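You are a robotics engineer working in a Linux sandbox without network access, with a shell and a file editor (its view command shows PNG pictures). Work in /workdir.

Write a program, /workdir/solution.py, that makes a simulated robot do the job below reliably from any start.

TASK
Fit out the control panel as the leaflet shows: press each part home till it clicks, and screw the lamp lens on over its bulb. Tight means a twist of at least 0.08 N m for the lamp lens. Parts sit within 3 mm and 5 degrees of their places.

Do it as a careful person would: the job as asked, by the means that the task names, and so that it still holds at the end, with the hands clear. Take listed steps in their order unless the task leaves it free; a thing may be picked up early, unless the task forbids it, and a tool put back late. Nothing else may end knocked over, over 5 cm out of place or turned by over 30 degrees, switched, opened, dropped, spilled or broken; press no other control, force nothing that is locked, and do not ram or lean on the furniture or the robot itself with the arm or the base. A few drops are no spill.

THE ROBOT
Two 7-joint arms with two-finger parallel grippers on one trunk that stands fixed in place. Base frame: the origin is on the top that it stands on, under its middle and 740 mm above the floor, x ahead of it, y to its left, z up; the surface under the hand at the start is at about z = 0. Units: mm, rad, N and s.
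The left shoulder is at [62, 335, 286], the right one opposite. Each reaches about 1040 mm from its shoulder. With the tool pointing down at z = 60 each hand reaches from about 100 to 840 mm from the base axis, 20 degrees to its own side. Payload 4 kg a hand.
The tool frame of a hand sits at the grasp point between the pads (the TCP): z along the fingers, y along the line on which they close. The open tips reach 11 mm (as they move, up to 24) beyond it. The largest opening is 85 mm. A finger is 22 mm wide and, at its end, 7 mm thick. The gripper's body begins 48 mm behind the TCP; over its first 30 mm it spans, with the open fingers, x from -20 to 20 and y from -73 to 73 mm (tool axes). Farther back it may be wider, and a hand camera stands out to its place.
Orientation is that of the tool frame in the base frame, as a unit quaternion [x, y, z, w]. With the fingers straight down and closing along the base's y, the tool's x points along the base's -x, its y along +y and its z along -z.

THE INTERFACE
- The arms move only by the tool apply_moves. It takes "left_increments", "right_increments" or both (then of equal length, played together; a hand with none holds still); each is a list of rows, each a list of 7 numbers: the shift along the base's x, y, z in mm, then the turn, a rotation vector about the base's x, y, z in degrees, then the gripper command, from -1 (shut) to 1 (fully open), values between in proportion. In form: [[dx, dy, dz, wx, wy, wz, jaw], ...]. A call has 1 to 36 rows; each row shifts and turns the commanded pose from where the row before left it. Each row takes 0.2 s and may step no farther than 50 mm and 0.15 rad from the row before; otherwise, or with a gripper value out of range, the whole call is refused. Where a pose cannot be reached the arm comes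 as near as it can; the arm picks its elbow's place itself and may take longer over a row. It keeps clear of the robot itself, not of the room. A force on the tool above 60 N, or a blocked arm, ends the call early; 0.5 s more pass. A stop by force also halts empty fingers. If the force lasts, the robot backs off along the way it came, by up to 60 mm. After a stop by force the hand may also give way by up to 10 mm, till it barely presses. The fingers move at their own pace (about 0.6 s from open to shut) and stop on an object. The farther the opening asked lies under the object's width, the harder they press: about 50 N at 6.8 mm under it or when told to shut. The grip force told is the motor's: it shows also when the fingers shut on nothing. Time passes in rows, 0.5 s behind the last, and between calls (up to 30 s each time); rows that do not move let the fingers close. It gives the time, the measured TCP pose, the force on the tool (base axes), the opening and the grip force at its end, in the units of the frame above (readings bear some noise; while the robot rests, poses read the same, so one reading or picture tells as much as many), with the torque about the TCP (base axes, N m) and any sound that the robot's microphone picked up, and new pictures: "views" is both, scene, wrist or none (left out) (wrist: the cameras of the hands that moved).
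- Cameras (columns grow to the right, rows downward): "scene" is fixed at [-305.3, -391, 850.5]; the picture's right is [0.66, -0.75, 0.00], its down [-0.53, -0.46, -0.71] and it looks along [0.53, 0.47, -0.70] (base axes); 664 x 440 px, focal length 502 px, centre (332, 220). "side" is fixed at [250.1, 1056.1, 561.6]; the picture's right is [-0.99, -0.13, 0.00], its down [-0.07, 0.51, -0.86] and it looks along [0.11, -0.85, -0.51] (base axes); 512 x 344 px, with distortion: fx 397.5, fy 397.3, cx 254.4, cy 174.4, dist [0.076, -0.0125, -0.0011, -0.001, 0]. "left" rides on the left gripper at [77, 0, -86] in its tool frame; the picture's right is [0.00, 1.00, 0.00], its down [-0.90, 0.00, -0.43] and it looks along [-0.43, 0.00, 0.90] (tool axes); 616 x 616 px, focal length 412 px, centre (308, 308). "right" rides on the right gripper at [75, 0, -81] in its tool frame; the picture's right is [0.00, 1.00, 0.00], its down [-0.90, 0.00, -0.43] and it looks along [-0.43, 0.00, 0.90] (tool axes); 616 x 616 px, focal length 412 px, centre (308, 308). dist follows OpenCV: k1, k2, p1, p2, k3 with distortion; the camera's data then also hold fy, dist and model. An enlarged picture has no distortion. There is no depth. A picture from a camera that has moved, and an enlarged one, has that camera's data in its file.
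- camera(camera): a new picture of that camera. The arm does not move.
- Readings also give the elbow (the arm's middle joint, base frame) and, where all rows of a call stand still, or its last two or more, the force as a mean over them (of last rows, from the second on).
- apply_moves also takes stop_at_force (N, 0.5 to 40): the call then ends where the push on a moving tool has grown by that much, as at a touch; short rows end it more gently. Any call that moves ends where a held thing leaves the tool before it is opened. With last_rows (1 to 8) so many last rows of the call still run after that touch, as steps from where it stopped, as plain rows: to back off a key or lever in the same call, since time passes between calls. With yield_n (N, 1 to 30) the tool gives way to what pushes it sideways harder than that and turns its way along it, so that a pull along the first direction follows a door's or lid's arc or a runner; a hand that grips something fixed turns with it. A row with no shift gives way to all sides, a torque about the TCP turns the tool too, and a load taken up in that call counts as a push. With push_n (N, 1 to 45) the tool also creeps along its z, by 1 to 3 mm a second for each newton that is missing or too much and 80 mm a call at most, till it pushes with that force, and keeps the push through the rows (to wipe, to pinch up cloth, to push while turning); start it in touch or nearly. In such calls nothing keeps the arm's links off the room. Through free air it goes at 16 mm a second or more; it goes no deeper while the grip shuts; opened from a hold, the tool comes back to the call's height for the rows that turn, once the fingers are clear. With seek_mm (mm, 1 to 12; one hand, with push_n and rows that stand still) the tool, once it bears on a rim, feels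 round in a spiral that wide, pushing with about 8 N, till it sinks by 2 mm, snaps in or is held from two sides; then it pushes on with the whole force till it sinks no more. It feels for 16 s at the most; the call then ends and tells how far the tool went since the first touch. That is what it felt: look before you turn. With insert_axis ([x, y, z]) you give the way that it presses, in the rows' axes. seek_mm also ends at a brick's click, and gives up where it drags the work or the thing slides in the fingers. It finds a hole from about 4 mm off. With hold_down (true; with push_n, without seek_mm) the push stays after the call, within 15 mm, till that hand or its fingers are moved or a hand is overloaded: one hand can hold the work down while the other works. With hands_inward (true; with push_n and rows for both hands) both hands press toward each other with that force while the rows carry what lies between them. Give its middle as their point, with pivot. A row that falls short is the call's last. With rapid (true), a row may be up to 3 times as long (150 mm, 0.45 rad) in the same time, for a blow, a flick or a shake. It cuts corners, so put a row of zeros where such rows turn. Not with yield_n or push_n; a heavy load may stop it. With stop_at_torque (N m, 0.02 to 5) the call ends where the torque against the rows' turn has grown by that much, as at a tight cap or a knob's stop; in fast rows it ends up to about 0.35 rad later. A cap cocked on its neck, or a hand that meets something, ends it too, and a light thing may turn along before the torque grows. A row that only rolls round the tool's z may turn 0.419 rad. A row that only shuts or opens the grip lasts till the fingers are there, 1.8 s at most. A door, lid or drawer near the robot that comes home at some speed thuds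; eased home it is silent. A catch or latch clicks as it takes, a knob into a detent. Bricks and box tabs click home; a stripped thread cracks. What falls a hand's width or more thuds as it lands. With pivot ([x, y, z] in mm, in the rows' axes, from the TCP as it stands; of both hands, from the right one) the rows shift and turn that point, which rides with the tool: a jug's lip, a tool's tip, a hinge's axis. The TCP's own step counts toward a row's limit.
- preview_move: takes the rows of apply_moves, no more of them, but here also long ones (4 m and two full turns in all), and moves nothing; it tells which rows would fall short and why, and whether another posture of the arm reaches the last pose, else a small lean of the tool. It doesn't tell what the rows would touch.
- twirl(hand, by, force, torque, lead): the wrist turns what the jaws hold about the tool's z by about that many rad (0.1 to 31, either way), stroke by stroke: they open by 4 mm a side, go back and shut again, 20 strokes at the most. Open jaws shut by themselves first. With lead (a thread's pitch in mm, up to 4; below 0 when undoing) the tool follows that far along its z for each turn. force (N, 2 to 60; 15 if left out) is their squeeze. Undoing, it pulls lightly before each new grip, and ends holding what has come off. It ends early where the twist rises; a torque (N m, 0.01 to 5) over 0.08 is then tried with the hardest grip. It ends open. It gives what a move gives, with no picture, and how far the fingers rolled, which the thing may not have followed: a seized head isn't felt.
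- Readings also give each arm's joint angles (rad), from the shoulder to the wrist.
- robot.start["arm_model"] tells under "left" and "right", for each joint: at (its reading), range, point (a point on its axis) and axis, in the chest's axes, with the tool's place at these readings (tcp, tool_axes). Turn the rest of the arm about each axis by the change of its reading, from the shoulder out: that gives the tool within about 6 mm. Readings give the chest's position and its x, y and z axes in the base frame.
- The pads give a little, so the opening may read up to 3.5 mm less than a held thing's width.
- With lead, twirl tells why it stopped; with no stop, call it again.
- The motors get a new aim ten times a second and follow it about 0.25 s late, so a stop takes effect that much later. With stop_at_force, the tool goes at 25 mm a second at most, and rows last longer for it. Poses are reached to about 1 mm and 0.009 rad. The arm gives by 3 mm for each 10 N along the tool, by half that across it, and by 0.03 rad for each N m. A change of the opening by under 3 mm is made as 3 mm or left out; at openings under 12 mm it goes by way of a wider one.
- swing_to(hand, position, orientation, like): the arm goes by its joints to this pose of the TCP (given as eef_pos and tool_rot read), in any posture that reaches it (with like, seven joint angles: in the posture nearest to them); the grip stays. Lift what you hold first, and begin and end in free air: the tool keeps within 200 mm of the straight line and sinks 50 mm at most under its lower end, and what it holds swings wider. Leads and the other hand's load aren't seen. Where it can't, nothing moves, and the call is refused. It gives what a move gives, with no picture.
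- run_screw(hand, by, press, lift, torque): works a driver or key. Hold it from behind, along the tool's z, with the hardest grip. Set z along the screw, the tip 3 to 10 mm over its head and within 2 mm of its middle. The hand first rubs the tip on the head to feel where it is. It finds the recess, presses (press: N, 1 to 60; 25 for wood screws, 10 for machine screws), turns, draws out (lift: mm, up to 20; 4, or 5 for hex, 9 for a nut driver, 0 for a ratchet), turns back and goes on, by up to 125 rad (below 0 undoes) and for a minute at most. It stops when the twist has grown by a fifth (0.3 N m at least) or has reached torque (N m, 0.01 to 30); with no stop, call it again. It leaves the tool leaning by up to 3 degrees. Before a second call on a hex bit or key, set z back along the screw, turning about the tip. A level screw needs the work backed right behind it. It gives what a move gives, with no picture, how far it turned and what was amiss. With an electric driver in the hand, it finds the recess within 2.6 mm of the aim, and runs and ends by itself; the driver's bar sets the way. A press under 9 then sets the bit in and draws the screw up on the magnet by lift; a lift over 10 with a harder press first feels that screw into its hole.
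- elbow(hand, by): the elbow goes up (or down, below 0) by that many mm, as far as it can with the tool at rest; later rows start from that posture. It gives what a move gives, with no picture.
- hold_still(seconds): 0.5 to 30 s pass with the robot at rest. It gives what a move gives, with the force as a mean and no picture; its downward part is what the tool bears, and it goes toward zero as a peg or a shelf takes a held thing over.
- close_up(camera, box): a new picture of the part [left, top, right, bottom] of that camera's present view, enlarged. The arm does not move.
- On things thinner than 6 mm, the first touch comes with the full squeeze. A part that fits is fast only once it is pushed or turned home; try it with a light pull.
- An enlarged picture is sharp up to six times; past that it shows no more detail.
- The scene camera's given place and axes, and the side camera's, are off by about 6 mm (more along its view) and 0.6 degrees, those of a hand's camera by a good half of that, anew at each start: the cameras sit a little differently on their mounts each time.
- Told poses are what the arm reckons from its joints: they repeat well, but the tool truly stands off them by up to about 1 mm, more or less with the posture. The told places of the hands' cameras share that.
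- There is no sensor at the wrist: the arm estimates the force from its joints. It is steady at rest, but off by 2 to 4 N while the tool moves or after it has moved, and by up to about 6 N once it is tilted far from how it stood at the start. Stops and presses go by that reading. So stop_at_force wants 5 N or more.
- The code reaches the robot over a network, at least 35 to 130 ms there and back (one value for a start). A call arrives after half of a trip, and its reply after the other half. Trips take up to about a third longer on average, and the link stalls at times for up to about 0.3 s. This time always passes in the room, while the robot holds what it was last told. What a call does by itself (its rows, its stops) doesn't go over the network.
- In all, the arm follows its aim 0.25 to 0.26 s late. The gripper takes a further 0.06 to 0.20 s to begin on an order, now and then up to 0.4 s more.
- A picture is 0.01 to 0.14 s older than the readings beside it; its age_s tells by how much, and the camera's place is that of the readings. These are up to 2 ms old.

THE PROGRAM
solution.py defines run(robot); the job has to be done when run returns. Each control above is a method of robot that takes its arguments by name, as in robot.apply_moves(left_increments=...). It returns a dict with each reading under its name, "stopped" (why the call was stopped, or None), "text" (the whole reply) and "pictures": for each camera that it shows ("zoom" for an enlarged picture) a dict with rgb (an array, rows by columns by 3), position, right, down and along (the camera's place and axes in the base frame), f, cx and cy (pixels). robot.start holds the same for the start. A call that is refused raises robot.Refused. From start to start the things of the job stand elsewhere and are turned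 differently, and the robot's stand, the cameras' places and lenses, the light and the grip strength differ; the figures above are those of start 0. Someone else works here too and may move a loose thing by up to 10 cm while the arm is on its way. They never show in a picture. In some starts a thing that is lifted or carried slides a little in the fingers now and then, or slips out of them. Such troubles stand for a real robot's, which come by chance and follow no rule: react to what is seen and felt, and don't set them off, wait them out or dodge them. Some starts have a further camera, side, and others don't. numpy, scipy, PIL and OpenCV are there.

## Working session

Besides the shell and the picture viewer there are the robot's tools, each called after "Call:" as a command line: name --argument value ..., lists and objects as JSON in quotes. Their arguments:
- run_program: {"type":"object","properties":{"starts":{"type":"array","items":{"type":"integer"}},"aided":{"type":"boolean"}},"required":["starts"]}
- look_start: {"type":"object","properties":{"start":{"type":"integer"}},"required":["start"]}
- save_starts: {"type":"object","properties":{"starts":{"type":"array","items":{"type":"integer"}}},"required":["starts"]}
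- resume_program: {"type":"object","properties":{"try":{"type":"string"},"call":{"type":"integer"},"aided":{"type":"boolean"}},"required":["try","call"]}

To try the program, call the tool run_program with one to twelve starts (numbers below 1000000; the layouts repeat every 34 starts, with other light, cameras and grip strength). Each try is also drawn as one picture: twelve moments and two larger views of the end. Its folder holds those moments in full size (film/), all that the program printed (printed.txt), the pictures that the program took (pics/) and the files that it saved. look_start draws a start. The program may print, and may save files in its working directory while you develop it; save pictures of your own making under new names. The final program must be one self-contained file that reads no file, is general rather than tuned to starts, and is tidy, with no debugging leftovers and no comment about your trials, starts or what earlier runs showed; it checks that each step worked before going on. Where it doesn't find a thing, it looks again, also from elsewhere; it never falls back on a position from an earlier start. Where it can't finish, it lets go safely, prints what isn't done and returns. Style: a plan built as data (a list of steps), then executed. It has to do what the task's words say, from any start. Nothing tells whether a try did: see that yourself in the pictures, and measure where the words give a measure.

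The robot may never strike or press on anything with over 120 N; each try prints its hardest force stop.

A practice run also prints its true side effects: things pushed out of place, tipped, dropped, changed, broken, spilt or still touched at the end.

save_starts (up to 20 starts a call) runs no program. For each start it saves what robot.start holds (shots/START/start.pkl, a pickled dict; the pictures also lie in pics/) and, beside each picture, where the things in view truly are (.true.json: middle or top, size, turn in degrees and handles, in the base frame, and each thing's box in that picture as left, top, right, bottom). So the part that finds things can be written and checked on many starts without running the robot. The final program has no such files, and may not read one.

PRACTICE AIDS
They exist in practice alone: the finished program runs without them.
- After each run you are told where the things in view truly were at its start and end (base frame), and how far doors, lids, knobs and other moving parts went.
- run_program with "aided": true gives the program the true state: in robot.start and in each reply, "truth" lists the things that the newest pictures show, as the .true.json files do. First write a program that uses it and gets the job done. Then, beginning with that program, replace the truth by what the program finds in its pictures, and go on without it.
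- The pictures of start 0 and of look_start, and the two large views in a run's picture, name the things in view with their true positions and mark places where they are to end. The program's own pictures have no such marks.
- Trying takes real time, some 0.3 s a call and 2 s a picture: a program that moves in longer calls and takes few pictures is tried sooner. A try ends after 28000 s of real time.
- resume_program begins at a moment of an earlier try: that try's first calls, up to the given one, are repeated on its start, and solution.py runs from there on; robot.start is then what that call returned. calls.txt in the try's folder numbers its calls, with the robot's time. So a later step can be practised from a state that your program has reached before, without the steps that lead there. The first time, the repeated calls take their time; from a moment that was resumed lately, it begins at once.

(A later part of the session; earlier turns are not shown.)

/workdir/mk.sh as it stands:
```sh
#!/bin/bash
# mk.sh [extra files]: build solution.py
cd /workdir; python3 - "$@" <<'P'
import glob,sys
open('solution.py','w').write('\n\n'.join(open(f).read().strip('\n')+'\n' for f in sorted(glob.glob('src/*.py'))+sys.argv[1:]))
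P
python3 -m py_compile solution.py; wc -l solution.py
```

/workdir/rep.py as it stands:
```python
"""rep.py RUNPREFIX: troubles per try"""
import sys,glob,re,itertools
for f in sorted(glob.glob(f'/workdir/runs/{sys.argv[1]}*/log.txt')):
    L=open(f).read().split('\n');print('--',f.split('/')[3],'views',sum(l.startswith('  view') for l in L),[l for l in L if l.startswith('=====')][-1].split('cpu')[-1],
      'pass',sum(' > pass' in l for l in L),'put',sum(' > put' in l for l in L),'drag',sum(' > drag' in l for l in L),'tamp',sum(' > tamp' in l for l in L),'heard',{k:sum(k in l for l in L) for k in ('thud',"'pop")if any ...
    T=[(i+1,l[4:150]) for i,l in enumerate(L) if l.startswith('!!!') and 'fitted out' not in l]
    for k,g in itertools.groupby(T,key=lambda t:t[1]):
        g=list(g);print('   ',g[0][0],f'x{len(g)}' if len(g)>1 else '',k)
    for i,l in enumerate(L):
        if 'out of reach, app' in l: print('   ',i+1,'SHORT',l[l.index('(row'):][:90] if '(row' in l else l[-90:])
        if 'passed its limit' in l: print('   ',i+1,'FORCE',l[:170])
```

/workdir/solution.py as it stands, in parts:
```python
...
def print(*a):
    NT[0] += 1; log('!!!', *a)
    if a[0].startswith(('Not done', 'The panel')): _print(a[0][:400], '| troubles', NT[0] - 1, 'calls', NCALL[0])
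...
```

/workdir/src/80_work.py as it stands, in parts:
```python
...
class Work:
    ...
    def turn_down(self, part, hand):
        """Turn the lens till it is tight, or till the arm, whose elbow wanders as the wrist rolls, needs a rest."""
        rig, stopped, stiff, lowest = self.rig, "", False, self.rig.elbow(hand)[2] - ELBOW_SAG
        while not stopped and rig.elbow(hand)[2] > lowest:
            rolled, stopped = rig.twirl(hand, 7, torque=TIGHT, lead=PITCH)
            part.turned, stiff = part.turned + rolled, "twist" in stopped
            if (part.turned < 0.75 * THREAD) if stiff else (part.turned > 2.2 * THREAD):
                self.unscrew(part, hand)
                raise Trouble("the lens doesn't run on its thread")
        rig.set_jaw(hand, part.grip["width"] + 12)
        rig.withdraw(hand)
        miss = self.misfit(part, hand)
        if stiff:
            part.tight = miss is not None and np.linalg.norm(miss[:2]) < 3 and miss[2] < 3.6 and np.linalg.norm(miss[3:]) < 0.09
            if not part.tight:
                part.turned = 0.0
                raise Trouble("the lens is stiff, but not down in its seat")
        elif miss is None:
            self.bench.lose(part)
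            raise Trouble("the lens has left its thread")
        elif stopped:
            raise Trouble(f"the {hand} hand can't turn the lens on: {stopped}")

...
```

Call:
run_program --starts '[5034,5016,5003,5004,1020,5009]' --aided true

```text
start 5034: the program ran to its end; ended at 510 s after 177 calls; force stops 0; side effects: none; picture: runs/047_start5034/film.png
truly, at the start (base frame, mm): porcelain fuse middle [450.0, 423.0, 12.0], turned 10.0 degrees; porcelain fuse middle [513.0, 278.0, 12.0], turned -124.0 degrees; porcelain fuse middle [422.0, 179.0, 13.0], turned 59.0 degrees; link plug middle [476.0, 63.0, 7.0], turned -108.0 degrees; link plug middle [156.0, 211.0, 7.0], turned 123.0 degrees; blue relay middle [194.0, -260.0, 11.0], turned 70.0 degrees; blue relay middle [246.0, -322.0, 11.0], turned -76.0 degrees; blue relay middle [132.0, -406.0, 11.0], turned -82.0 degrees; brake timer middle [101.0, -5.0, 22.0], turned -122.0 degrees; pilot bulb middle [282.0, -218.0, 7.0], turned -114.0 degrees; lamp lens middle [355.0, 159.0, 15.0], turned -107.0 degrees; green button head middle [161.0, 77.0, 8.0], turned -120.0 degrees; black button head middle [132.0, -267.0, 8.0], turned 80.0 degrees; red button head middle [178.0, -504.0, 12.0], turned 60.0 degrees; relay holder middle [330.0, -330.0, 9.0], turned -90.0 degrees; leaflet middle [604.0, -23.0, 133.0], turned -84.0 degrees
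truly, at the end (base frame, mm): porcelain fuse middle [450.0, 423.0, 12.0], turned 10.0 degrees; porcelain fuse middle [513.0, 278.0, 12.0], turned -124.0 degrees; porcelain fuse middle [422.0, 179.0, 13.0], turned 59.0 degrees; link plug middle [476.0, 63.0, 7.0], turned -108.0 degrees; blue relay middle [194.0, -260.0, 11.0], turned 70.0 degrees; blue relay middle [246.0, -322.0, 11.0], turned -76.0 degrees; blue relay middle [132.0, -406.0, 11.0], turned -82.0 degrees; brake timer middle [101.0, -5.0, 22.0], turned -122.0 degrees; pilot bulb middle [244.0, 102.0, 42.0], turned 151.0 degrees; lamp lens middle [244.0, 102.0, 46.0], turned -177.0 degrees; green button head middle [161.0, 77.0, 8.0], turned -120.0 degrees; black button head middle [132.0, -267.0, 8.0], turned 80.0 degrees; red button head middle [178.0, -504.0, 12.0], turned 60.0 degrees; relay holder middle [330.0, -330.0, 9.0], turned -90.0 degrees; fuse holder middle [285.0, 290.0, 9.0], turned -90.0 degrees
The panel is fitted out. | troubles 2 calls 177

start 5016: the program ran to its end; ended at 563 s after 233 calls; force stops 0; side effects: none; picture: runs/047_start5016/film.png
truly, at the start (base frame, mm): porcelain fuse middle [187.0, 706.0, 12.0], turned -61.0 degrees; porcelain fuse middle [200.0, 423.0, 14.0], turned 14.0 degrees; porcelain fuse middle [320.0, 705.0, 12.0], turned -133.0 degrees; link plug middle [333.0, 571.0, 7.0], turned -95.0 degrees; link plug middle [393.0, 451.0, 7.0], turned -43.0 degrees; blue relay middle [98.0, -23.0, 11.0], turned 52.0 degrees; blue relay middle [363.0, -48.0, 11.0], turned -99.0 degrees; blue relay middle [114.0, 55.0, 11.0], turned 119.0 degrees; brake timer middle [-9.0, -175.0, 22.0], turned 68.0 degrees; pilot bulb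 middle [316.0, 4.0, 7.0], turned -92.0 degrees; lamp lens middle [-41.0, 384.0, 15.0], turned 107.0 degrees; green button head middle [297.0, -228.0, 8.0], turned -68.0 degrees; black button head middle [139.0, -146.0, 8.0], turned 16.0 degrees; red button head middle [260.0, 43.0, 12.0], turned 0.0 degrees; relay holder middle [264.0, -79.0, 9.0], turned -95.0 degrees; leaflet middle [555.0, 277.0, 133.0], turned -95.0 degrees
truly, at the end (base frame, mm): porcelain fuse middle [187.0, 706.0, 12.0], turned -61.0 degrees; porcelain fuse middle [200.0, 423.0, 14.0], turned 14.0 degrees; porcelain fuse middle [320.0, 705.0, 12.0], turned -133.0 degrees; link plug middle [333.0, 571.0, 7.0], turned -95.0 degrees; link plug middle [393.0, 451.0, 7.0], turned -43.0 degrees; blue relay middle [98.0, -23.0, 11.0], turned 52.0 degrees; blue relay middle [363.0, -48.0, 11.0], turned -99.0 degrees; blue relay middle [114.0, 55.0, 11.0], turned 119.0 degrees; brake timer middle [-9.0, -175.0, 22.0], turned 68.0 degrees; pilot bulb middle [194.0, 352.0, 42.0], turned 162.0 degrees; lamp lens middle [194.0, 352.0, 46.0], turned 121.0 degrees; green button head middle [297.0, -228.0, 8.0], turned -68.0 degrees; black button head middle [139.0, -146.0, 8.0], turned 16.0 degrees; red button head middle [260.0, 43.0, 12.0], turned 0.0 degrees; fuse holder middle [235.0, 540.0, 9.0], turned -90.0 degrees; leaflet middle [519.0, -700.0, 133.0], turned -90.0 degrees
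The panel is fitted out. | troubles 3 calls 231

start 5003: the program ran to its end; ended at 567 s after 214 calls; force stops 0; side effects: none; picture: runs/047_start5003/film.png
truly, at the start (base frame, mm): porcelain fuse middle [350.0, 208.0, 12.0], turned -114.0 degrees; porcelain fuse middle [343.0, -31.0, 12.0], turned -110.0 degrees; porcelain fuse middle [67.0, -81.0, 12.0], turned -148.0 degrees; link plug middle [160.0, -134.0, 7.0], turned 28.0 degrees; link plug middle [471.0, 61.0, 7.0], turned -32.0 degrees; blue relay middle [207.0, -401.0, 17.0], turned -95.0 degrees; blue relay middle [303.0, -250.0, 19.0], turned 153.0 degrees; blue relay middle [169.0, -464.0, 11.0], turned -97.0 degrees; brake timer middle [293.0, -681.0, 22.0], turned 3.0 degrees; pilot bulb middle [500.0, -592.0, 7.0], turned -119.0 degrees; lamp lens middle [275.0, -35.0, 15.0], turned -154.0 degrees; green button head middle [148.0, -359.0, 8.0], turned 103.0 degrees; black button head middle [105.0, -619.0, 8.0], turned 22.0 degrees; red button head middle [47.0, -509.0, 12.0], turned 10.0 degrees; leaflet middle [598.0, -255.0, 133.0], turned -93.0 degrees; relay holder middle [330.0, -530.0, 9.0], turned -90.0 degrees
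truly, at the end (base frame, mm): porcelain fuse middle [350.0, 208.0, 12.0], turned -114.0 degrees; porcelain fuse middle [343.0, -31.0, 12.0], turned -110.0 degrees; porcelain fuse middle [67.0, -81.0, 12.0], turned -148.0 degrees; link plug middle [160.0, -134.0, 7.0], turned 28.0 degrees; link plug middle [471.0, 61.0, 7.0], turned -32.0 degrees; blue relay middle [207.0, -401.0, 17.0], turned -95.0 degrees; blue relay middle [480.0, 173.0, 11.0], turned 90.0 degrees; blue relay middle [169.0, -464.0, 11.0], turned -97.0 degrees; brake timer middle [293.0, -681.0, 22.0], turned 3.0 degrees; pilot bulb middle [244.0, -98.0, 42.0], turned -90.0 degrees; lamp lens middle [244.0, -98.0, 46.0], turned 153.0 degrees; green button head middle [148.0, -359.0, 8.0], turned 103.0 degrees; black button head middle [105.0, -619.0, 8.0], turned 22.0 degrees; red button head middle [47.0, -509.0, 12.0], turned 10.0 degrees; relay holder middle [330.0, -530.0, 9.0], turned -90.0 degrees; leaflet middle [579.0, 720.0, 133.0], turned -90.0 degrees
The panel is fitted out. | troubles 2 calls 214

start 5004: the program ran to its end; ended at 648 s after 271 calls; force stops 0; side effects: none; picture: runs/047_start5004/film.png
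truly, at the start (base frame, mm): porcelain fuse middle [418.0, 299.0, 12.0], turned 111.0 degrees; porcelain fuse middle [220.0, 390.0, 12.0], turned -40.0 degrees; porcelain fuse middle [235.0, 128.0, 12.0], turned -130.0 degrees; link plug middle [445.0, 189.0, 7.0], turned 39.0 degrees; link plug middle [129.0, 26.0, 7.0], turned 46.0 degrees; blue relay middle [319.0, -249.0, 11.0], turned -178.0 degrees; blue relay middle [362.0, -117.0, 25.0], turned 0.0 degrees; blue relay middle [104.0, -465.0, 11.0], turned 52.0 degrees; brake timer middle [398.0, -530.0, 22.0], turned 46.0 degrees; pilot bulb middle [173.0, -270.0, 7.0], turned -28.0 degrees; lamp lens middle [56.0, 102.0, 15.0], turned 97.0 degrees; green button head middle [100.0, -536.0, 8.0], turned 143.0 degrees; black button head middle [92.0, -51.0, 8.0], turned -74.0 degrees; red button head middle [69.0, -185.0, 12.0], turned -64.0 degrees; leaflet middle [534.0, -99.0, 133.0], turned -81.0 degrees; fuse holder middle [235.0, 240.0, 9.0], turned -90.0 degrees
truly, at the end (base frame, mm): porcelain fuse middle [418.0, 299.0, 12.0], turned 111.0 degrees; porcelain fuse middle [220.0, 390.0, 12.0], turned -40.0 degrees; porcelain fuse middle [235.0, 128.0, 12.0], turned -130.0 degrees; link plug middle [445.0, 189.0, 7.0], turned 39.0 degrees; link plug middle [129.0, 26.0, 7.0], turned 46.0 degrees; blue relay middle [319.0, -249.0, 11.0], turned -178.0 degrees; blue relay middle [370.0, 171.0, 22.0], turned -179.0 degrees; blue relay middle [104.0, -465.0, 11.0], turned 52.0 degrees; brake timer middle [398.0, -530.0, 22.0], turned 46.0 degrees; lamp lens middle [194.0, 52.0, 46.0], turned -163.0 degrees; green button head middle [100.0, -536.0, 8.0], turned 143.0 degrees; black button head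 middle [92.0, -51.0, 8.0], turned -74.0 degrees; red button head middle [69.0, -185.0, 12.0], turned -64.0 degrees; relay holder middle [280.0, -380.0, 9.0], turned -90.0 degrees; leaflet middle [529.0, 870.0, 133.0], turned -90.0 degrees
The panel is fitted out. | troubles 5 calls 271

start 1020: the program ran to its end; ended at 508 s after 176 calls; force stops 0; side effects: none; picture: runs/047_start1020/film.png
truly, at the start (base frame, mm): porcelain fuse middle [413.0, 554.0, 12.0], turned 123.0 degrees; porcelain fuse middle [343.0, 365.0, 12.0], turned -103.0 degrees; porcelain fuse middle [103.0, 153.0, 12.0], turned -21.0 degrees; link plug middle [453.0, 594.0, 7.0], turned 174.0 degrees; link plug middle [216.0, 383.0, 7.0], turned -153.0 degrees; blue relay middle [169.0, 120.0, 11.0], turned -109.0 degrees; blue relay middle [163.0, -100.0, 11.0], turned 33.0 degrees; blue relay middle [140.0, 7.0, 11.0], turned -145.0 degrees; brake timer middle [461.0, 53.0, 29.0], turned -4.0 degrees; pilot bulb middle [317.0, -9.0, 7.0], turned -18.0 degrees; lamp lens middle [494.0, 404.0, 15.0], turned -157.0 degrees; green button head middle [209.0, -39.0, 8.0], turned 46.0 degrees; black button head middle [111.0, -223.0, 8.0], turned -9.0 degrees; red button head middle [301.0, -313.0, 12.0], turned -109.0 degrees; leaflet middle [581.0, 143.0, 133.0], turned -90.0 degrees; relay holder middle [330.0, -130.0, 9.0], turned -90.0 degrees
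truly, at the end (base frame, mm): porcelain fuse middle [413.0, 554.0, 12.0], turned 123.0 degrees; porcelain fuse middle [343.0, 365.0, 12.0], turned -103.0 degrees; porcelain fuse middle [103.0, 153.0, 12.0], turned -21.0 degrees; link plug middle [453.0, 594.0, 7.0], turned 174.0 degrees; link plug middle [216.0, 383.0, 7.0], turned -153.0 degrees; blue relay middle [169.0, 120.0, 11.0], turned -109.0 degrees; blue relay middle [163.0, -100.0, 11.0], turned 33.0 degrees; blue relay middle [140.0, 7.0, 11.0], turned -145.0 degrees; brake timer middle [461.0, 53.0, 29.0], turned -4.0 degrees; lamp lens middle [244.0, 302.0, 46.0], turned -25.0 degrees; green button head middle [209.0, -39.0, 8.0], turned 46.0 degrees; red button head middle [301.0, -313.0, 12.0], turned -109.0 degrees; fuse holder middle [285.0, 490.0, 9.0], turned -90.0 degrees; leaflet middle [569.0, -750.0, 133.0], turned -90.0 degrees; cork gasket middle [315.0, -840.0, 16.0], turned -90.0 degrees; gasket rest middle [315.0, -840.0, 7.0], turned -90.0 degrees
The panel is fitted out. | troubles 2 calls 176

start 5009: the program ran to its end; ended at 570 s after 250 calls; force stops 0; side effects: none; picture: runs/047_start5009/film.png
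truly, at the start (base frame, mm): porcelain fuse middle [301.0, 342.0, 27.0], turned 99.0 degrees; porcelain fuse middle [251.0, 479.0, 12.0], turned 75.0 degrees; porcelain fuse middle [124.0, 81.0, 12.0], turned -107.0 degrees; link plug middle [341.0, 270.0, 7.0], turned -103.0 degrees; link plug middle [367.0, 364.0, 7.0], turned -62.0 degrees; blue relay middle [133.0, -52.0, 11.0], turned -100.0 degrees; blue relay middle [281.0, -108.0, 28.0], turned 0.0 degrees; blue relay middle [393.0, -293.0, 11.0], turned 33.0 degrees; brake timer middle [151.0, -213.0, 22.0], turned -14.0 degrees; pilot bulb middle [270.0, -458.0, 7.0], turned 162.0 degrees; lamp lens middle [49.0, 206.0, 15.0], turned -147.0 degrees; green button head middle [68.0, -247.0, 8.0], turned 15.0 degrees; black button head middle [399.0, -166.0, 8.0], turned -51.0 degrees; red button head middle [40.0, -150.0, 12.0], turned 84.0 degrees; leaflet middle [543.0, -6.0, 133.0], turned -94.0 degrees; relay holder middle [280.0, -280.0, 9.0], turned -90.0 degrees
truly, at the end (base frame, mm): porcelain fuse middle [301.0, 342.0, 27.0], turned 99.0 degrees; porcelain fuse middle [251.0, 479.0, 12.0], turned 75.0 degrees; porcelain fuse middle [124.0, 81.0, 12.0], turned -107.0 degrees; link plug middle [341.0, 270.0, 7.0], turned -103.0 degrees; link plug middle [367.0, 364.0, 7.0], turned -62.0 degrees; blue relay middle [133.0, -52.0, 11.0], turned -100.0 degrees; blue relay middle [113.0, 11.0, 22.0], turned 91.0 degrees; blue relay middle [393.0, -293.0, 11.0], turned 33.0 degrees; brake timer middle [151.0, -213.0, 22.0], turned -14.0 degrees; pilot bulb middle [194.0, 152.0, 42.0], turned -138.0 degrees; lamp lens middle [194.0, 152.0, 46.0], turned 135.0 degrees; green button head middle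 [68.0, -247.0, 8.0], turned 15.0 degrees; black button head middle [399.0, -166.0, 8.0], turned -51.0 degrees; red button head middle [40.0, -150.0, 12.0], turned 84.0 degrees; fuse holder middle [235.0, 340.0, 9.0], turned -90.0 degrees; relay holder middle [280.0, -280.0, 9.0], turned -90.0 degrees
The panel is fitted out. | troubles 2 calls 249
```

```bash
cd /workdir && ./mk.sh; python3 rep.py 047 | grep -v injected | cut -c1-170; for s in 5004 5034; do grep -E 'twirl|misfit' runs/047_start$s/log.txt | sed "s/, 'force.*1.5}//; s/fingers //; s/the twist at the wrist rose to the torque asked for/TWIST/; s/moved.*TRUTH/TRUTH/" | cut -c1-170; echo; done
```

```text
2671 solution.py
-- 047_start1020 views 30  92 call 175 pass 2 put 0 drag 0 tamp 0 heard {}
    143  screw on the lens: the lens doesn't run on its thread
-- 047_start5003 views 37  100 call 213 pass 2 put 1 drag 0 tamp 0 heard {}
    177  screw on the lens: the lens doesn't run on its thread
-- 047_start5004 views 40  120 call 270 pass 2 put 2 drag 0 tamp 0 heard {}
    138  screw on the lens: the right hand closed to 0 mm, not on the lens as planned
    164  screw on the lens: the right hand met something on its way to the lens
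    178  screw on the lens: the left hand met something on its way to the lens
-- 047_start5009 views 40  115 call 247 pass 4 put 3 drag 0 tamp 0 heard {}
-- 047_start5016 views 36  108 call 230 pass 2 put 1 drag 0 tamp 0 heard {}
    136  screw on the lens: the left hand closed to 0 mm, not on the lens as planned
-- 047_start5034 views 30  95 call 176 pass 2 put 0 drag 0 tamp 0 heard {}
    142  screw on the lens: the lens doesn't run on its thread
  [234 524s] twirl left  {'by': 7 -> [193.9  51.5  57.7] F[ 0. -2.  2.] w42.1/0  [('rolled', 6.999), ('strokes', 4)]
  misfit lens v[36] trust 1.29 share 0.96 TRUTH off [ 0.2 -0.  -3.8] tilt 0/0 [ 0.   0.3  2.8  0.1 -0.1  0. ]
  [249 582s] twirl right  {'by': 7 -> [193.9  51.9  57. ] F[ 1. -0.  1.] w42.5/0  [('rolled', 6.999), ('strokes', 4)]
  misfit lens v[38] trust 1.32 share 0.95 TRUTH off [ 0.2 -0.3 -2. ] tilt 0/0 [ 0.1 -0.3  2.  -0.  -0.1 -0. ]
  [264 638s] twirl left  {'by': 7 -> [194.4  51.6  54.8] F[1. 0. 2.] w42.8/0 TWIST [('rolled', 4.398), ('strokes', 4)]
  misfit lens v[40] trust 1.27 share 0.96 TRUTH off [ 0.5  0.4 -0.9] tilt 0/0 [-0.1 -0.3  0.1 -0.2 -0.  -0. ]

  [143 342s] twirl left  {'by': 7 -> [244.  101.8  58.2] F[-1.  0.  2.] w42.9/0  [('rolled', 6.999), ('strokes', 4)]
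  [144 368s] twirl left  {'by': -7 -> [243.9 101.8  65. ] F[ 0. -1.  1.] w28.9/47 it has come off its thread and is still held [('rolled', -6.999), ('strokes', 3)]
  [155 405s] twirl left  {'by': 7 -> [244.5 102.3  57.9] F[-2.  1.  3.] w43.7/0  [('rolled', 6.999), ('strokes', 3)]
  misfit lens v[28] trust 1.28 share 0.95 TRUTH off [-0.3  0.5 -4.1] tilt 0/0 [-0.2  0.3  3.3  0.2  0.1 -0. ]
  [169 462s] twirl right  {'by': 7 -> [244.8 101.8  58.1] F[ 0.  1. -1.] w42.4/0  [('rolled', 6.999), ('strokes', 4)]
  [170 500s] twirl right  {'by': 7 -> [244.  101.9  57.1] F[-1.  2. -1.] w42.4/0 TWIST [('rolled', 4.73), ('strokes', 5)]
  misfit lens v[30] trust 1.30 share 0.95 TRUTH off [ 0.1  0.2 -0.6] tilt 0/0 [ 0.1 -0.1  0.   0.   0.1 -0. ]
```

```bash
cd /workdir && for s in 5004 5016; do sed -n '/===== screw/,/twirl/p' runs/047_start$s/log.txt | grep -E '!!!|inspect |find_parts| > (pick|put)' | cut -c1-150 | head -12; echo; done
```

```text
 > pick_up lens [ 56. 103.  14.] None
  inspect lens v[25] trust 1.46 share 0.97 moved [ 0.2 -0.6  0.5] turned 0.5 TRUTH off [ 0.1  0.2 -0.4] tilt 91/90 
!!! screw on the lens: the right hand closed to 0 mm, not on the lens as planned
  find_parts v26-28 3s lens [130.  85.  15.] 1.42 MISSING [] FAINT []
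 > pick_up lens [130.  85.  15.] None
  inspect lens v[29] trust 1.35 share 0.91 moved [ 0.2  0.2 -0.5] turned 1.2 TRUTH off [ 0.3  0.5 -0.5] tilt 90/90 
!!! screw on the lens: the right hand met something on its way to the lens
 > pick_up lens [130.  85.  15.] None
  inspect lens v[30] trust 1.37 share 0.92 moved [-0.6  0.4 -0.2] turned 0.1 TRUTH off [-0.3  0.9 -0.5] tilt 90/90 
!!! screw on the lens: the left hand met something on its way to the lens
 > pick_up lens [130.  86.  15.] None
  inspect lens v[31] trust 1.37 share 0.95 moved [ 0.6 -0.5  0.3] turned 1.4 TRUTH off [ 0.2  0.4 -0.3] tilt 91/90 

 > pick_up lens [-42. 383.  15.] None
  inspect lens v[24] trust 1.44 share 0.96 moved [ 0.9 -0.  -0.5] turned 0.4 TRUTH off [-0.4 -0.7 -0.6] tilt 90/90 
!!! screw on the lens: the left hand closed to 0 mm, not on the lens as planned
  find_parts v25-27 3s lens [-66. 303.  15.] 1.45 MISSING [] FAINT []
 > pick_up lens [-66. 303.  15.] None
  inspect lens v[28] trust 1.35 share 0.96 moved [ 0.8  1.  -0.6] turned 0.7 TRUTH off [ 0.2 -0.3 -0.5] tilt 90/90 
```

```bash
cd /workdir && sed -i 's/whose elbow wanders as the wrist rolls, needs a rest\./whose elbow wanders as the wrist rolls, needs a new posture./' src/80_work.py && ./mk.sh && cp -r src src_047 && cp solution.py solution_048.py && awk 'length>130' solution.py | wc -l; grep -c -i -E 'truth|pickle|inject|open\(' solution.py; python3 - <<'E'
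import ast,re
s=open('/workdir/solution.py').read();t=ast.parse(s)
names=[n.name for n in ast.walk(t) if isinstance(n,(ast.FunctionDef,ast.ClassDef))]
names+=[x.id for n in t.body if isinstance(n,ast.Assign) for tg in n.targets for x in ast.walk(tg) if isinstance(x,ast.Name)]
print('unused',[n for n in set(names) if len(re.findall(r'\b'+n+r'\b',s))<2 and n!='__init__'])
E
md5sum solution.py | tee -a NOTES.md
```

```text
2671 solution.py
0
0
unused []
30289f3b5c6a4d361f0707276f2bda10  solution.py
```

Call:
run_program --starts '[6001,6002,6003,6004,6005,6006,6007,6008,6009,6010]'

```text
start 6001: the program ran to its end; ended at 1291 s after 633 calls; force stops 0; side effects: none; picture: runs/048_start6001/film.png
truly, at the start (base frame, mm): porcelain fuse middle [309.0, 172.0, 12.0], turned 145.0 degrees; porcelain fuse middle [132.0, 59.0, 12.0], turned -167.0 degrees; porcelain fuse middle [419.0, 369.0, 12.0], turned 22.0 degrees; link plug middle [182.0, 434.0, 7.0], turned 2.0 degrees; link plug middle [455.0, 62.0, 7.0], turned -103.0 degrees; blue relay middle [217.0, -282.0, 11.0], turned 33.0 degrees; blue relay middle [158.0, -108.0, 11.0], turned 116.0 degrees; blue relay middle [150.0, -391.0, 11.0], turned -35.0 degrees; brake timer middle [467.0, -453.0, 22.0], turned 100.0 degrees; pilot bulb middle [309.0, -214.0, 7.0], turned -13.0 degrees; lamp lens middle [383.0, 241.0, 15.0], turned -72.0 degrees; green button head middle [82.0, -100.0, 8.0], turned 6.0 degrees; black button head middle [437.0, -336.0, 8.0], turned 96.0 degrees; red button head middle [43.0, -177.0, 12.0], turned 120.0 degrees; leaflet middle [593.0, -95.0, 133.0], turned -93.0 degrees; relay holder middle [330.0, -330.0, 9.0], turned -90.0 degrees
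truly, at the end (base frame, mm): porcelain fuse middle [388.0, 105.0, 35.0], turned 90.0 degrees; porcelain fuse middle [388.0, 1.0, 35.0], turned 90.0 degrees; porcelain fuse middle [388.0, 53.0, 35.0], turned 90.0 degrees; link plug middle [388.0, -68.0, 30.0], turned 90.0 degrees; link plug middle [388.0, -138.0, 30.0], turned 90.0 degrees; blue relay middle [310.0, 49.0, 40.0], turned -90.0 degrees; blue relay middle [310.0, 105.0, 40.0], turned -90.0 degrees; blue relay middle [310.0, -7.0, 40.0], turned -90.0 degrees; brake timer middle [310.0, -104.0, 47.0], turned -90.0 degrees; pilot bulb middle [244.0, 102.0, 42.0], turned -91.0 degrees; lamp lens middle [244.0, 102.0, 46.0], turned -166.0 degrees; green button head middle [244.0, 22.0, 38.0], turned 36.0 degrees; black button head middle [244.0, -58.0, 38.0], turned -173.0 degrees; red button head middle [244.0, -138.0, 42.0], turned 180.0 degrees; leaflet middle [593.0, -95.0, 133.0], turned -93.0 degrees; relay holder middle [330.0, -330.0, 9.0], turned -90.0 degrees
press in relay 2 of 3: the relay has left the right hand
The panel is fitted out.

start 6002: the program ran to its end; ended at 1425 s after 720 calls; force stops 0; side effects: none; picture: runs/048_start6002/film.png
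truly, at the start (base frame, mm): porcelain fuse middle [187.0, 706.0, 12.0], turned -61.0 degrees; porcelain fuse middle [200.0, 423.0, 14.0], turned 14.0 degrees; porcelain fuse middle [320.0, 705.0, 12.0], turned -133.0 degrees; link plug middle [333.0, 571.0, 7.0], turned -95.0 degrees; link plug middle [393.0, 451.0, 7.0], turned -43.0 degrees; blue relay middle [98.0, -23.0, 11.0], turned 52.0 degrees; blue relay middle [363.0, -48.0, 11.0], turned -99.0 degrees; blue relay middle [114.0, 55.0, 11.0], turned 119.0 degrees; brake timer middle [-9.0, -175.0, 22.0], turned 68.0 degrees; pilot bulb middle [316.0, 4.0, 7.0], turned -92.0 degrees; lamp lens middle [-41.0, 384.0, 15.0], turned 107.0 degrees; green button head middle [297.0, -228.0, 8.0], turned -68.0 degrees; black button head middle [139.0, -146.0, 8.0], turned 16.0 degrees; red button head middle [260.0, 43.0, 12.0], turned 0.0 degrees; relay holder middle [264.0, -79.0, 9.0], turned -95.0 degrees; leaflet middle [555.0, 277.0, 133.0], turned -95.0 degrees
truly, at the end (base frame, mm): porcelain fuse middle [338.0, 303.0, 35.0], turned -90.0 degrees; porcelain fuse middle [338.0, 251.0, 35.0], turned -90.0 degrees; porcelain fuse middle [338.0, 355.0, 35.0], turned -90.0 degrees; link plug middle [338.0, 182.0, 30.0], turned 90.0 degrees; link plug middle [338.0, 112.0, 30.0], turned 90.0 degrees; blue relay middle [260.0, 299.0, 40.0], turned 90.0 degrees; blue relay middle [260.0, 243.0, 40.0], turned -90.0 degrees; blue relay middle [260.0, 355.0, 40.0], turned -90.0 degrees; brake timer middle [260.0, 146.0, 47.0], turned -90.0 degrees; pilot bulb middle [194.0, 352.0, 42.0], turned -138.0 degrees; lamp lens middle [194.0, 352.0, 46.0], turned 15.0 degrees; green button head middle [194.0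, 272.0, 38.0], turned -68.0 degrees; black button head middle [194.0, 192.0, 38.0], turned -31.0 degrees; red button head middle [194.0, 112.0, 42.0], turned 0.0 degrees; leaflet middle [519.0, -700.0, 133.0], turned -90.0 degrees; leaflet middle [555.0, 277.0, 133.0], turned -95.0 degrees
press in the timer: the timer has left the left hand
press in relay 3 of 3: the left hand met something on its way to the relay
The panel is fitted out.

start 6003: the program ran to its end; ended at 1251 s after 679 calls; force stops 0; side effects: none; picture: runs/048_start6003/film.png
truly, at the start (base frame, mm): porcelain fuse middle [29.0, 212.0, 12.0], turned -114.0 degrees; porcelain fuse middle [501.0, 340.0, 12.0], turned -58.0 degrees; porcelain fuse middle [159.0, 114.0, 12.0], turned -18.0 degrees; link plug middle [392.0, 208.0, 15.0], turned 147.0 degrees; link plug middle [319.0, 216.0, 7.0], turned -109.0 degrees; blue relay middle [471.0, -219.0, 11.0], turned -126.0 degrees; blue relay middle [370.0, -169.0, 11.0], turned -122.0 degrees; blue relay middle [298.0, -96.0, 19.0], turned -180.0 degrees; brake timer middle [129.0, -18.0, 22.0], turned 80.0 degrees; pilot bulb middle [247.0, -433.0, 7.0], turned -175.0 degrees; lamp lens middle [425.0, 293.0, 15.0], turned -160.0 degrees; green button head middle [283.0, -166.0, 8.0], turned 79.0 degrees; black button head middle [151.0, -225.0, 8.0], turned 46.0 degrees; red button head middle [167.0, -388.0, 12.0], turned 21.0 degrees; leaflet middle [583.0, 63.0, 133.0], turned -92.0 degrees; relay holder middle [330.0, -280.0, 9.0], turned -90.0 degrees
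truly, at the end (base frame, mm): porcelain fuse middle [388.0, 155.0, 35.0], turned 90.0 degrees; porcelain fuse middle [388.0, 103.0, 35.0], turned 90.0 degrees; porcelain fuse middle [388.0, 51.0, 35.0], turned -90.0 degrees; link plug middle [388.0, -88.0, 30.0], turned -90.0 degrees; link plug middle [388.0, -18.0, 30.0], turned -90.0 degrees; blue relay middle [310.0, 99.0, 40.0], turned 90.0 degrees; blue relay middle [310.0, 155.0, 40.0], turned -90.0 degrees; blue relay middle [310.0, 43.0, 40.0], turned -90.0 degrees; brake timer middle [310.0, -54.0, 47.0], turned -90.0 degrees; pilot bulb middle [244.0, 152.0, 42.0], turned 41.0 degrees; lamp lens middle [244.0, 152.0, 46.0], turned -177.0 degrees; green button head middle [244.0, 72.0, 38.0], turned 109.0 degrees; black button head middle [244.0, -8.0, 38.0], turned 75.0 degrees; red button head middle [244.0, -88.0, 42.0], turned -9.0 degrees; leaflet middle [583.0, 63.0, 133.0], turned -92.0 degrees; relay holder middle [330.0, -280.0, 9.0], turned -90.0 degrees
press in fuse 2 of 3: the left hand met something on its way to the fuse
press in fuse 3 of 3: the fuse isn't where it was
The panel is fitted out.

start 6004: the program ran to its end; ended at 1361 s after 721 calls; force stops 0; side effects: none; picture: runs/048_start6004/film.png
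truly, at the start (base frame, mm): porcelain fuse middle [127.0, 238.0, 12.0], turned 10.0 degrees; porcelain fuse middle [397.0, 248.0, 12.0], turned 6.0 degrees; porcelain fuse middle [559.0, 302.0, 12.0], turned 53.0 degrees; link plug middle [176.0, 64.0, 7.0], turned 12.0 degrees; link plug middle [408.0, 324.0, 7.0], turned 56.0 degrees; blue relay middle [151.0, -51.0, 11.0], turned -99.0 degrees; blue relay middle [209.0, -487.0, 11.0], turned 109.0 degrees; blue relay middle [409.0, -391.0, 11.0], turned 91.0 degrees; brake timer middle [60.0, -170.0, 22.0], turned 106.0 degrees; pilot bulb middle [235.0, -410.0, 7.0], turned 157.0 degrees; lamp lens middle [436.0, 177.0, 15.0], turned -13.0 degrees; green button head middle [183.0, 7.0, 8.0], turned -86.0 degrees; black button head middle [178.0, -150.0, 8.0], turned -114.0 degrees; red button head middle [335.0, -207.0, 12.0], turned 73.0 degrees; leaflet middle [585.0, -36.0, 133.0], turned -87.0 degrees; leaflet middle [569.0, -950.0, 133.0], turned -90.0 degrees
truly, at the end (base frame, mm): porcelain fuse middle [388.0, 53.0, 35.0], turned 90.0 degrees; porcelain fuse middle [388.0, 105.0, 35.0], turned 90.0 degrees; porcelain fuse middle [388.0, 1.0, 35.0], turned 90.0 degrees; link plug middle [388.0, -68.0, 30.0], turned 90.0 degrees; link plug middle [388.0, -138.0, 30.0], turned -90.0 degrees; blue relay middle [310.0, -7.0, 40.0], turned -90.0 degrees; blue relay middle [310.0, 105.0, 40.0], turned -90.0 degrees; blue relay middle [310.0, 49.0, 40.0], turned -90.0 degrees; brake timer middle [310.0, -104.0, 47.0], turned -90.0 degrees; pilot bulb middle [244.0, 102.0, 42.0], turned -130.0 degrees; lamp lens middle [244.0, 102.0, 46.0], turned -167.0 degrees; green button head middle [244.0,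 22.0, 38.0], turned -115.0 degrees; black button head middle [244.0, -58.0, 38.0], turned -83.0 degrees; red button head middle [244.0, -138.0, 42.0], turned 73.0 degrees; leaflet middle [585.0, -36.0, 133.0], turned -87.0 degrees; fuse holder middle [285.0, 290.0, 9.0], turned -90.0 degrees
press in link plug 1 of 2: the link plug won't go into its seat
press in link plug 2 of 2: the left hand closed to 0 mm, not on the link plug as planned
press in relay 3 of 3: the relay has left the right hand
The panel is fitted out.

start 6005: the program ran to its end; ended at 1273 s after 642 calls; force stops 0; side effects: none; picture: runs/048_start6005/film.png
truly, at the start (base frame, mm): porcelain fuse middle [601.0, 339.0, 12.0], turned 91.0 degrees; porcelain fuse middle [428.0, 381.0, 12.0], turned -6.0 degrees; porcelain fuse middle [138.0, 148.0, 12.0], turned 32.0 degrees; link plug middle [175.0, 381.0, 7.0], turned 93.0 degrees; link plug middle [190.0, 516.0, 7.0], turned -85.0 degrees; blue relay middle [163.0, -249.0, 11.0], turned 40.0 degrees; blue relay middle [389.0, -118.0, 13.0], turned -123.0 degrees; blue relay middle [451.0, -17.0, 11.0], turned 89.0 degrees; brake timer middle [456.0, -206.0, 22.0], turned 174.0 degrees; pilot bulb middle [398.0, -361.0, 7.0], turned -179.0 degrees; lamp lens middle [128.0, 244.0, 15.0], turned 125.0 degrees; green button head middle [443.0, -288.0, 8.0], turned 23.0 degrees; black button head middle [317.0, -103.0, 8.0], turned 175.0 degrees; red button head middle [142.0, -180.0, 12.0], turned -107.0 degrees; leaflet middle [601.0, 50.0, 133.0], turned -84.0 degrees; relay holder middle [330.0, -230.0, 9.0], turned -90.0 degrees
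truly, at the end (base frame, mm): porcelain fuse middle [388.0, 101.0, 35.0], turned 90.0 degrees; porcelain fuse middle [388.0, 205.0, 35.0], turned 90.0 degrees; porcelain fuse middle [388.0, 153.0, 35.0], turned 90.0 degrees; link plug middle [388.0, 32.0, 30.0], turned -90.0 degrees; link plug middle [388.0, -38.0, 30.0], turned -90.0 degrees; blue relay middle [310.0, 149.0, 40.0], turned -90.0 degrees; blue relay middle [310.0, 205.0, 40.0], turned 90.0 degrees; blue relay middle [310.0, 93.0, 40.0], turned 90.0 degrees; brake timer middle [310.0, -4.0, 47.0], turned -90.0 degrees; lamp lens middle [244.0, 202.0, 46.0], turned 123.0 degrees; green button head middle [244.0, 122.0, 38.0], turned 112.0 degrees; black button head middle [244.0, 42.0, 38.0], turned -156.0 degrees; red button head middle [244.0, -38.0, 42.0], turned -16.0 degrees; leaflet middle [601.0, 50.0, 133.0], turned -84.0 degrees; relay holder middle [330.0, -230.0, 9.0], turned -90.0 degrees
press in link plug 1 of 2: the left hand closed to 0 mm, not on the link plug as planned
The panel is fitted out.

start 6006: the program ran to its end; ended at 1442 s after 739 calls; force stops 0; side effects: none; picture: runs/048_start6006/film.png
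truly, at the start (base frame, mm): porcelain fuse middle [372.0, 400.0, 15.0], turned 7.0 degrees; porcelain fuse middle [307.0, 274.0, 12.0], turned 96.0 degrees; porcelain fuse middle [344.0, 548.0, 12.0], turned 21.0 degrees; link plug middle [167.0, 261.0, 7.0], turned 97.0 degrees; link plug middle [157.0, 431.0, 7.0], turned 1.0 degrees; blue relay middle [446.0, -182.0, 11.0], turned 11.0 degrees; blue relay middle [144.0, -37.0, 11.0], turned -170.0 degrees; blue relay middle [413.0, -279.0, 11.0], turned -112.0 degrees; brake timer middle [346.0, -115.0, 22.0], turned -35.0 degrees; lamp lens middle [455.0, 475.0, 15.0], turned 72.0 degrees; green button head middle [246.0, -391.0, 8.0], turned -147.0 degrees; black button head middle [145.0, 26.0, 8.0], turned 11.0 degrees; red button head middle [527.0, -305.0, 12.0], turned -57.0 degrees; leaflet middle [612.0, 139.0, 133.0], turned -91.0 degrees; fuse holder middle [285.0, 390.0, 9.0], turned -90.0 degrees; relay holder middle [330.0, -230.0, 9.0], turned -90.0 degrees
truly, at the end (base frame, mm): porcelain fuse middle [388.0, 153.0, 35.0], turned 90.0 degrees; porcelain fuse middle [388.0, 205.0, 35.0], turned -90.0 degrees; porcelain fuse middle [388.0, 101.0, 35.0], turned 90.0 degrees; link plug middle [388.0, 32.0, 30.0], turned 90.0 degrees; link plug middle [388.0, -38.0, 30.0], turned 90.0 degrees; blue relay middle [310.0, 93.0, 40.0], turned -90.0 degrees; blue relay middle [310.0, 205.0, 40.0], turned -90.0 degrees; blue relay middle [310.0, 149.0, 40.0], turned -90.0 degrees; brake timer middle [310.0, -4.0, 47.0], turned -90.0 degrees; lamp lens middle [244.0, 202.0, 46.0], turned 92.0 degrees; green button head middle [244.0, 122.0, 38.0], turned -116.0 degrees; black button head middle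 [244.0, 42.0, 38.0], turned -19.0 degrees; red button head middle [244.0, -38.0, 42.0], turned 94.0 degrees; leaflet middle [612.0, 139.0, 133.0], turned -91.0 degrees; relay holder middle [330.0, -230.0, 9.0], turned -90.0 degrees; fuse holder middle [286.0, 390.0, 9.0], turned -90.0 degrees
press in link plug 1 of 2: the left hand closed to 0 mm, not on the link plug as planned
press in link plug 2 of 2: the right hand finds no way to [185. 320.  96.]
The panel is fitted out.

start 6007: the program ran to its end; ended at 1110 s after 584 calls; force stops 0; side effects: none; picture: runs/048_start6007/film.png
truly, at the start (base frame, mm): porcelain fuse middle [314.0, 455.0, 12.0], turned -87.0 degrees; porcelain fuse middle [393.0, 180.0, 12.0], turned 88.0 degrees; porcelain fuse middle [17.0, 201.0, 12.0], turned -96.0 degrees; link plug middle [397.0, 352.0, 7.0], turned 85.0 degrees; link plug middle [225.0, 238.0, 7.0], turned -98.0 degrees; blue relay middle [185.0, -366.0, 11.0], turned 112.0 degrees; blue relay middle [347.0, -438.0, 11.0], turned -86.0 degrees; blue relay middle [394.0, -226.0, 11.0], turned 174.0 degrees; brake timer middle [331.0, -210.0, 22.0], turned -48.0 degrees; pilot bulb middle [438.0, -402.0, 7.0], turned 62.0 degrees; lamp lens middle [297.0, 174.0, 15.0], turned 154.0 degrees; green button head middle [451.0, -211.0, 8.0], turned -84.0 degrees; black button head middle [489.0, -269.0, 8.0], turned 49.0 degrees; red button head middle [106.0, -63.0, 12.0], turned 11.0 degrees; leaflet middle [596.0, 61.0, 133.0], turned -87.0 degrees; relay holder middle [324.0, -336.0, 9.0], turned -86.0 degrees
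truly, at the end (base frame, mm): porcelain fuse middle [388.0, 105.0, 35.0], turned -90.0 degrees; porcelain fuse middle [388.0, 1.0, 35.0], turned 90.0 degrees; porcelain fuse middle [388.0, 53.0, 35.0], turned 90.0 degrees; link plug middle [388.0, -68.0, 30.0], turned 90.0 degrees; link plug middle [388.0, -138.0, 30.0], turned 90.0 degrees; blue relay middle [310.0, 105.0, 40.0], turned 90.0 degrees; blue relay middle [310.0, -7.0, 40.0], turned -90.0 degrees; blue relay middle [310.0, 49.0, 40.0], turned 90.0 degrees; brake timer middle [310.0, -104.0, 47.0], turned -90.0 degrees; pilot bulb middle [244.0, 102.0, 42.0], turned -90.0 degrees; lamp lens middle [244.0, 102.0, 46.0], turned -179.0 degrees; green button head middle [244.0, 22.0, 38.0], turned -25.0 degrees; black button head middle [244.0, -58.0, 38.0], turned 108.0 degrees; red button head middle [244.0, -138.0, 42.0], turned -50.0 degrees; leaflet middle [596.0, 61.0, 133.0], turned -87.0 degrees; fuse holder middle [311.0, 303.0, 9.0], turned -88.0 degrees
The panel is fitted out.

start 6008: the program ran to its end; ended at 1352 s after 688 calls; force stops 0; side effects: none; picture: runs/048_start6008/film.png
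truly, at the start (base frame, mm): porcelain fuse middle [339.0, 251.0, 12.0], turned -103.0 degrees; porcelain fuse middle [436.0, -29.0, 13.0], turned 35.0 degrees; porcelain fuse middle [142.0, 35.0, 12.0], turned 25.0 degrees; link plug middle [284.0, 272.0, 7.0], turned -114.0 degrees; link plug middle [232.0, -29.0, 11.0], turned -179.0 degrees; blue relay middle [365.0, -363.0, 26.0], turned -56.0 degrees; blue relay middle [130.0, -549.0, 11.0], turned -95.0 degrees; blue relay middle [231.0, -594.0, 11.0], turned 150.0 degrees; brake timer middle [76.0, -435.0, 22.0], turned 112.0 degrees; pilot bulb middle [343.0, -674.0, 7.0], turned 156.0 degrees; lamp lens middle [123.0, -186.0, 15.0], turned -94.0 degrees; green button head middle [295.0, -715.0, 8.0], turned -83.0 degrees; black button head middle [492.0, -447.0, 8.0], turned -115.0 degrees; red button head middle [210.0, -429.0, 12.0], turned 83.0 degrees; leaflet middle [603.0, -183.0, 133.0], turned -92.0 degrees; relay holder middle [330.0, -530.0, 9.0], turned -90.0 degrees
truly, at the end (base frame, mm): porcelain fuse middle [388.0, -95.0, 35.0], turned 90.0 degrees; porcelain fuse middle [388.0, -147.0, 35.0], turned -90.0 degrees; porcelain fuse middle [388.0, -199.0, 35.0], turned 90.0 degrees; link plug middle [388.0, -268.0, 30.0], turned 90.0 degrees; link plug middle [388.0, -338.0, 30.0], turned 90.0 degrees; blue relay middle [310.0, -151.0, 40.0], turned -90.0 degrees; blue relay middle [310.0, -207.0, 40.0], turned 90.0 degrees; blue relay middle [310.0, -95.0, 40.0], turned 90.0 degrees; brake timer middle [310.0, -304.0, 47.0], turned -90.0 degrees; pilot bulb middle [244.0, -98.0, 42.0], turned 150.0 degrees; lamp lens middle [244.0, -98.0, 46.0], turned 123.0 degrees; green button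 head middle [244.0, -178.0, 38.0], turned 8.0 degrees; black button head middle [244.0, -258.0, 38.0], turned -145.0 degrees; red button head middle [244.0, -338.0, 42.0], turned 143.0 degrees; leaflet middle [603.0, -183.0, 133.0], turned -92.0 degrees; leaflet middle [579.0, 720.0, 133.0], turned -90.0 degrees
The panel is fitted out.

start 6009: the program ran to its end; ended at 1332 s after 706 calls; force stops 0; side effects: none; picture: runs/048_start6009/film.png
truly, at the start (base frame, mm): porcelain fuse middle [426.0, 439.0, 12.0], turned 80.0 degrees; porcelain fuse middle [449.0, 267.0, 12.0], turned -14.0 degrees; porcelain fuse middle [297.0, 454.0, 12.0], turned -77.0 degrees; link plug middle [109.0, 171.0, 7.0], turned -154.0 degrees; link plug middle [175.0, -51.0, 7.0], turned 76.0 degrees; blue relay middle [451.0, -403.0, 11.0], turned -149.0 degrees; blue relay middle [286.0, -54.0, 18.0], turned 180.0 degrees; blue relay middle [372.0, -202.0, 17.0], turned -59.0 degrees; brake timer middle [145.0, -445.0, 22.0], turned -51.0 degrees; pilot bulb middle [444.0, -302.0, 7.0], turned -101.0 degrees; lamp lens middle [98.0, 127.0, 15.0], turned -117.0 degrees; green button head middle [289.0, -214.0, 8.0], turned -64.0 degrees; black button head middle [142.0, -214.0, 8.0], turned -164.0 degrees; red button head middle [312.0, -461.0, 12.0], turned -78.0 degrees; leaflet middle [620.0, -18.0, 133.0], turned -88.0 degrees; relay holder middle [330.0, -330.0, 9.0], turned -90.0 degrees
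truly, at the end (base frame, mm): porcelain fuse middle [388.0, 1.0, 35.0], turned 90.0 degrees; porcelain fuse middle [388.0, 53.0, 35.0], turned 90.0 degrees; porcelain fuse middle [388.0, 105.0, 35.0], turned -90.0 degrees; link plug middle [388.0, -138.0, 30.0], turned 90.0 degrees; link plug middle [388.0, -68.0, 30.0], turned 90.0 degrees; blue relay middle [310.0, 49.0, 40.0], turned -90.0 degrees; blue relay middle [310.0, -7.0, 40.0], turned 90.0 degrees; blue relay middle [310.0, 105.0, 40.0], turned -90.0 degrees; brake timer middle [310.0, -104.0, 47.0], turned -90.0 degrees; lamp lens middle [244.0, 102.0, 46.0], turned 155.0 degrees; green button head middle [244.0, 22.0, 38.0], turned -35.0 degrees; black button head middle [244.0, -58.0, 38.0], turned -134.0 degrees; red button head middle [244.0, -138.0, 42.0], turned 42.0 degrees; leaflet middle [620.0, -18.0, 133.0], turned -88.0 degrees; relay holder middle [330.0, -330.0, 9.0], turned -90.0 degrees; fuse holder middle [199.0, 266.0, 9.0], turned -93.0 degrees
press in link plug 2 of 2: the right hand closed to 0 mm, not on the link plug as planned
press in fuse 3 of 3: the fuse won't go into its seat
press in the green button: the right hand closed to 0 mm, not on the green button as planned
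press in the green button: the right hand met something on its way to the green button
The panel is fitted out.

start 6010: the program ran to its end; ended at 1178 s after 610 calls; force stops 0; side effects: none; picture: runs/048_start6010/film.png
truly, at the start (base frame, mm): porcelain fuse middle [414.0, 327.0, 12.0], turned -34.0 degrees; porcelain fuse middle [172.0, 12.0, 12.0], turned -118.0 degrees; porcelain fuse middle [486.0, 256.0, 12.0], turned 143.0 degrees; link plug middle [337.0, 437.0, 7.0], turned 28.0 degrees; link plug middle [396.0, 213.0, 7.0], turned 148.0 degrees; blue relay middle [381.0, -201.0, 17.0], turned -108.0 degrees; blue relay middle [229.0, -322.0, 11.0], turned 84.0 degrees; blue relay middle [434.0, -417.0, 11.0], turned 134.0 degrees; brake timer middle [63.0, -201.0, 22.0], turned -94.0 degrees; pilot bulb middle [398.0, -311.0, 7.0], turned 75.0 degrees; lamp lens middle [70.0, 62.0, 15.0], turned -57.0 degrees; green button head middle [318.0, -517.0, 8.0], turned -98.0 degrees; black button head middle [190.0, -230.0, 8.0], turned -15.0 degrees; red button head middle [117.0, -85.0, 12.0], turned -52.0 degrees; leaflet middle [554.0, -22.0, 133.0], turned -91.0 degrees; fuse holder middle [285.0, 290.0, 9.0], turned -90.0 degrees
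truly, at the end (base frame, mm): porcelain fuse middle [388.0, 1.0, 35.0], turned 90.0 degrees; porcelain fuse middle [388.0, 105.0, 35.0], turned 90.0 degrees; porcelain fuse middle [388.0, 53.0, 35.0], turned 90.0 degrees; link plug middle [388.0, -68.0, 30.0], turned 90.0 degrees; link plug middle [388.0, -138.0, 30.0], turned 90.0 degrees; blue relay middle [310.0, 49.0, 40.0], turned -90.0 degrees; blue relay middle [310.0, 105.0, 40.0], turned 90.0 degrees; blue relay middle [309.0, -7.0, 41.0], turned -90.0 degrees; brake timer middle [310.0, -104.0, 47.0], turned -90.0 degrees; pilot bulb middle [244.0, 102.0, 42.0], turned 34.0 degrees; lamp lens middle [244.0, 102.0, 46.0], turned 93.0 degrees; green button head middle [244.0, 22.0, 38.0], turned 21.0 degrees; black button head middle [244.0, -58.0, 38.0], turned -15.0 degrees; red button head middle [244.0, -138.0, 42.0], turned -23.0 degrees; leaflet middle [554.0, -22.0, 133.0], turned -91.0 degrees; fuse holder middle [285.0, 290.0, 9.0], turned -90.0 degrees
The panel is fitted out.
```

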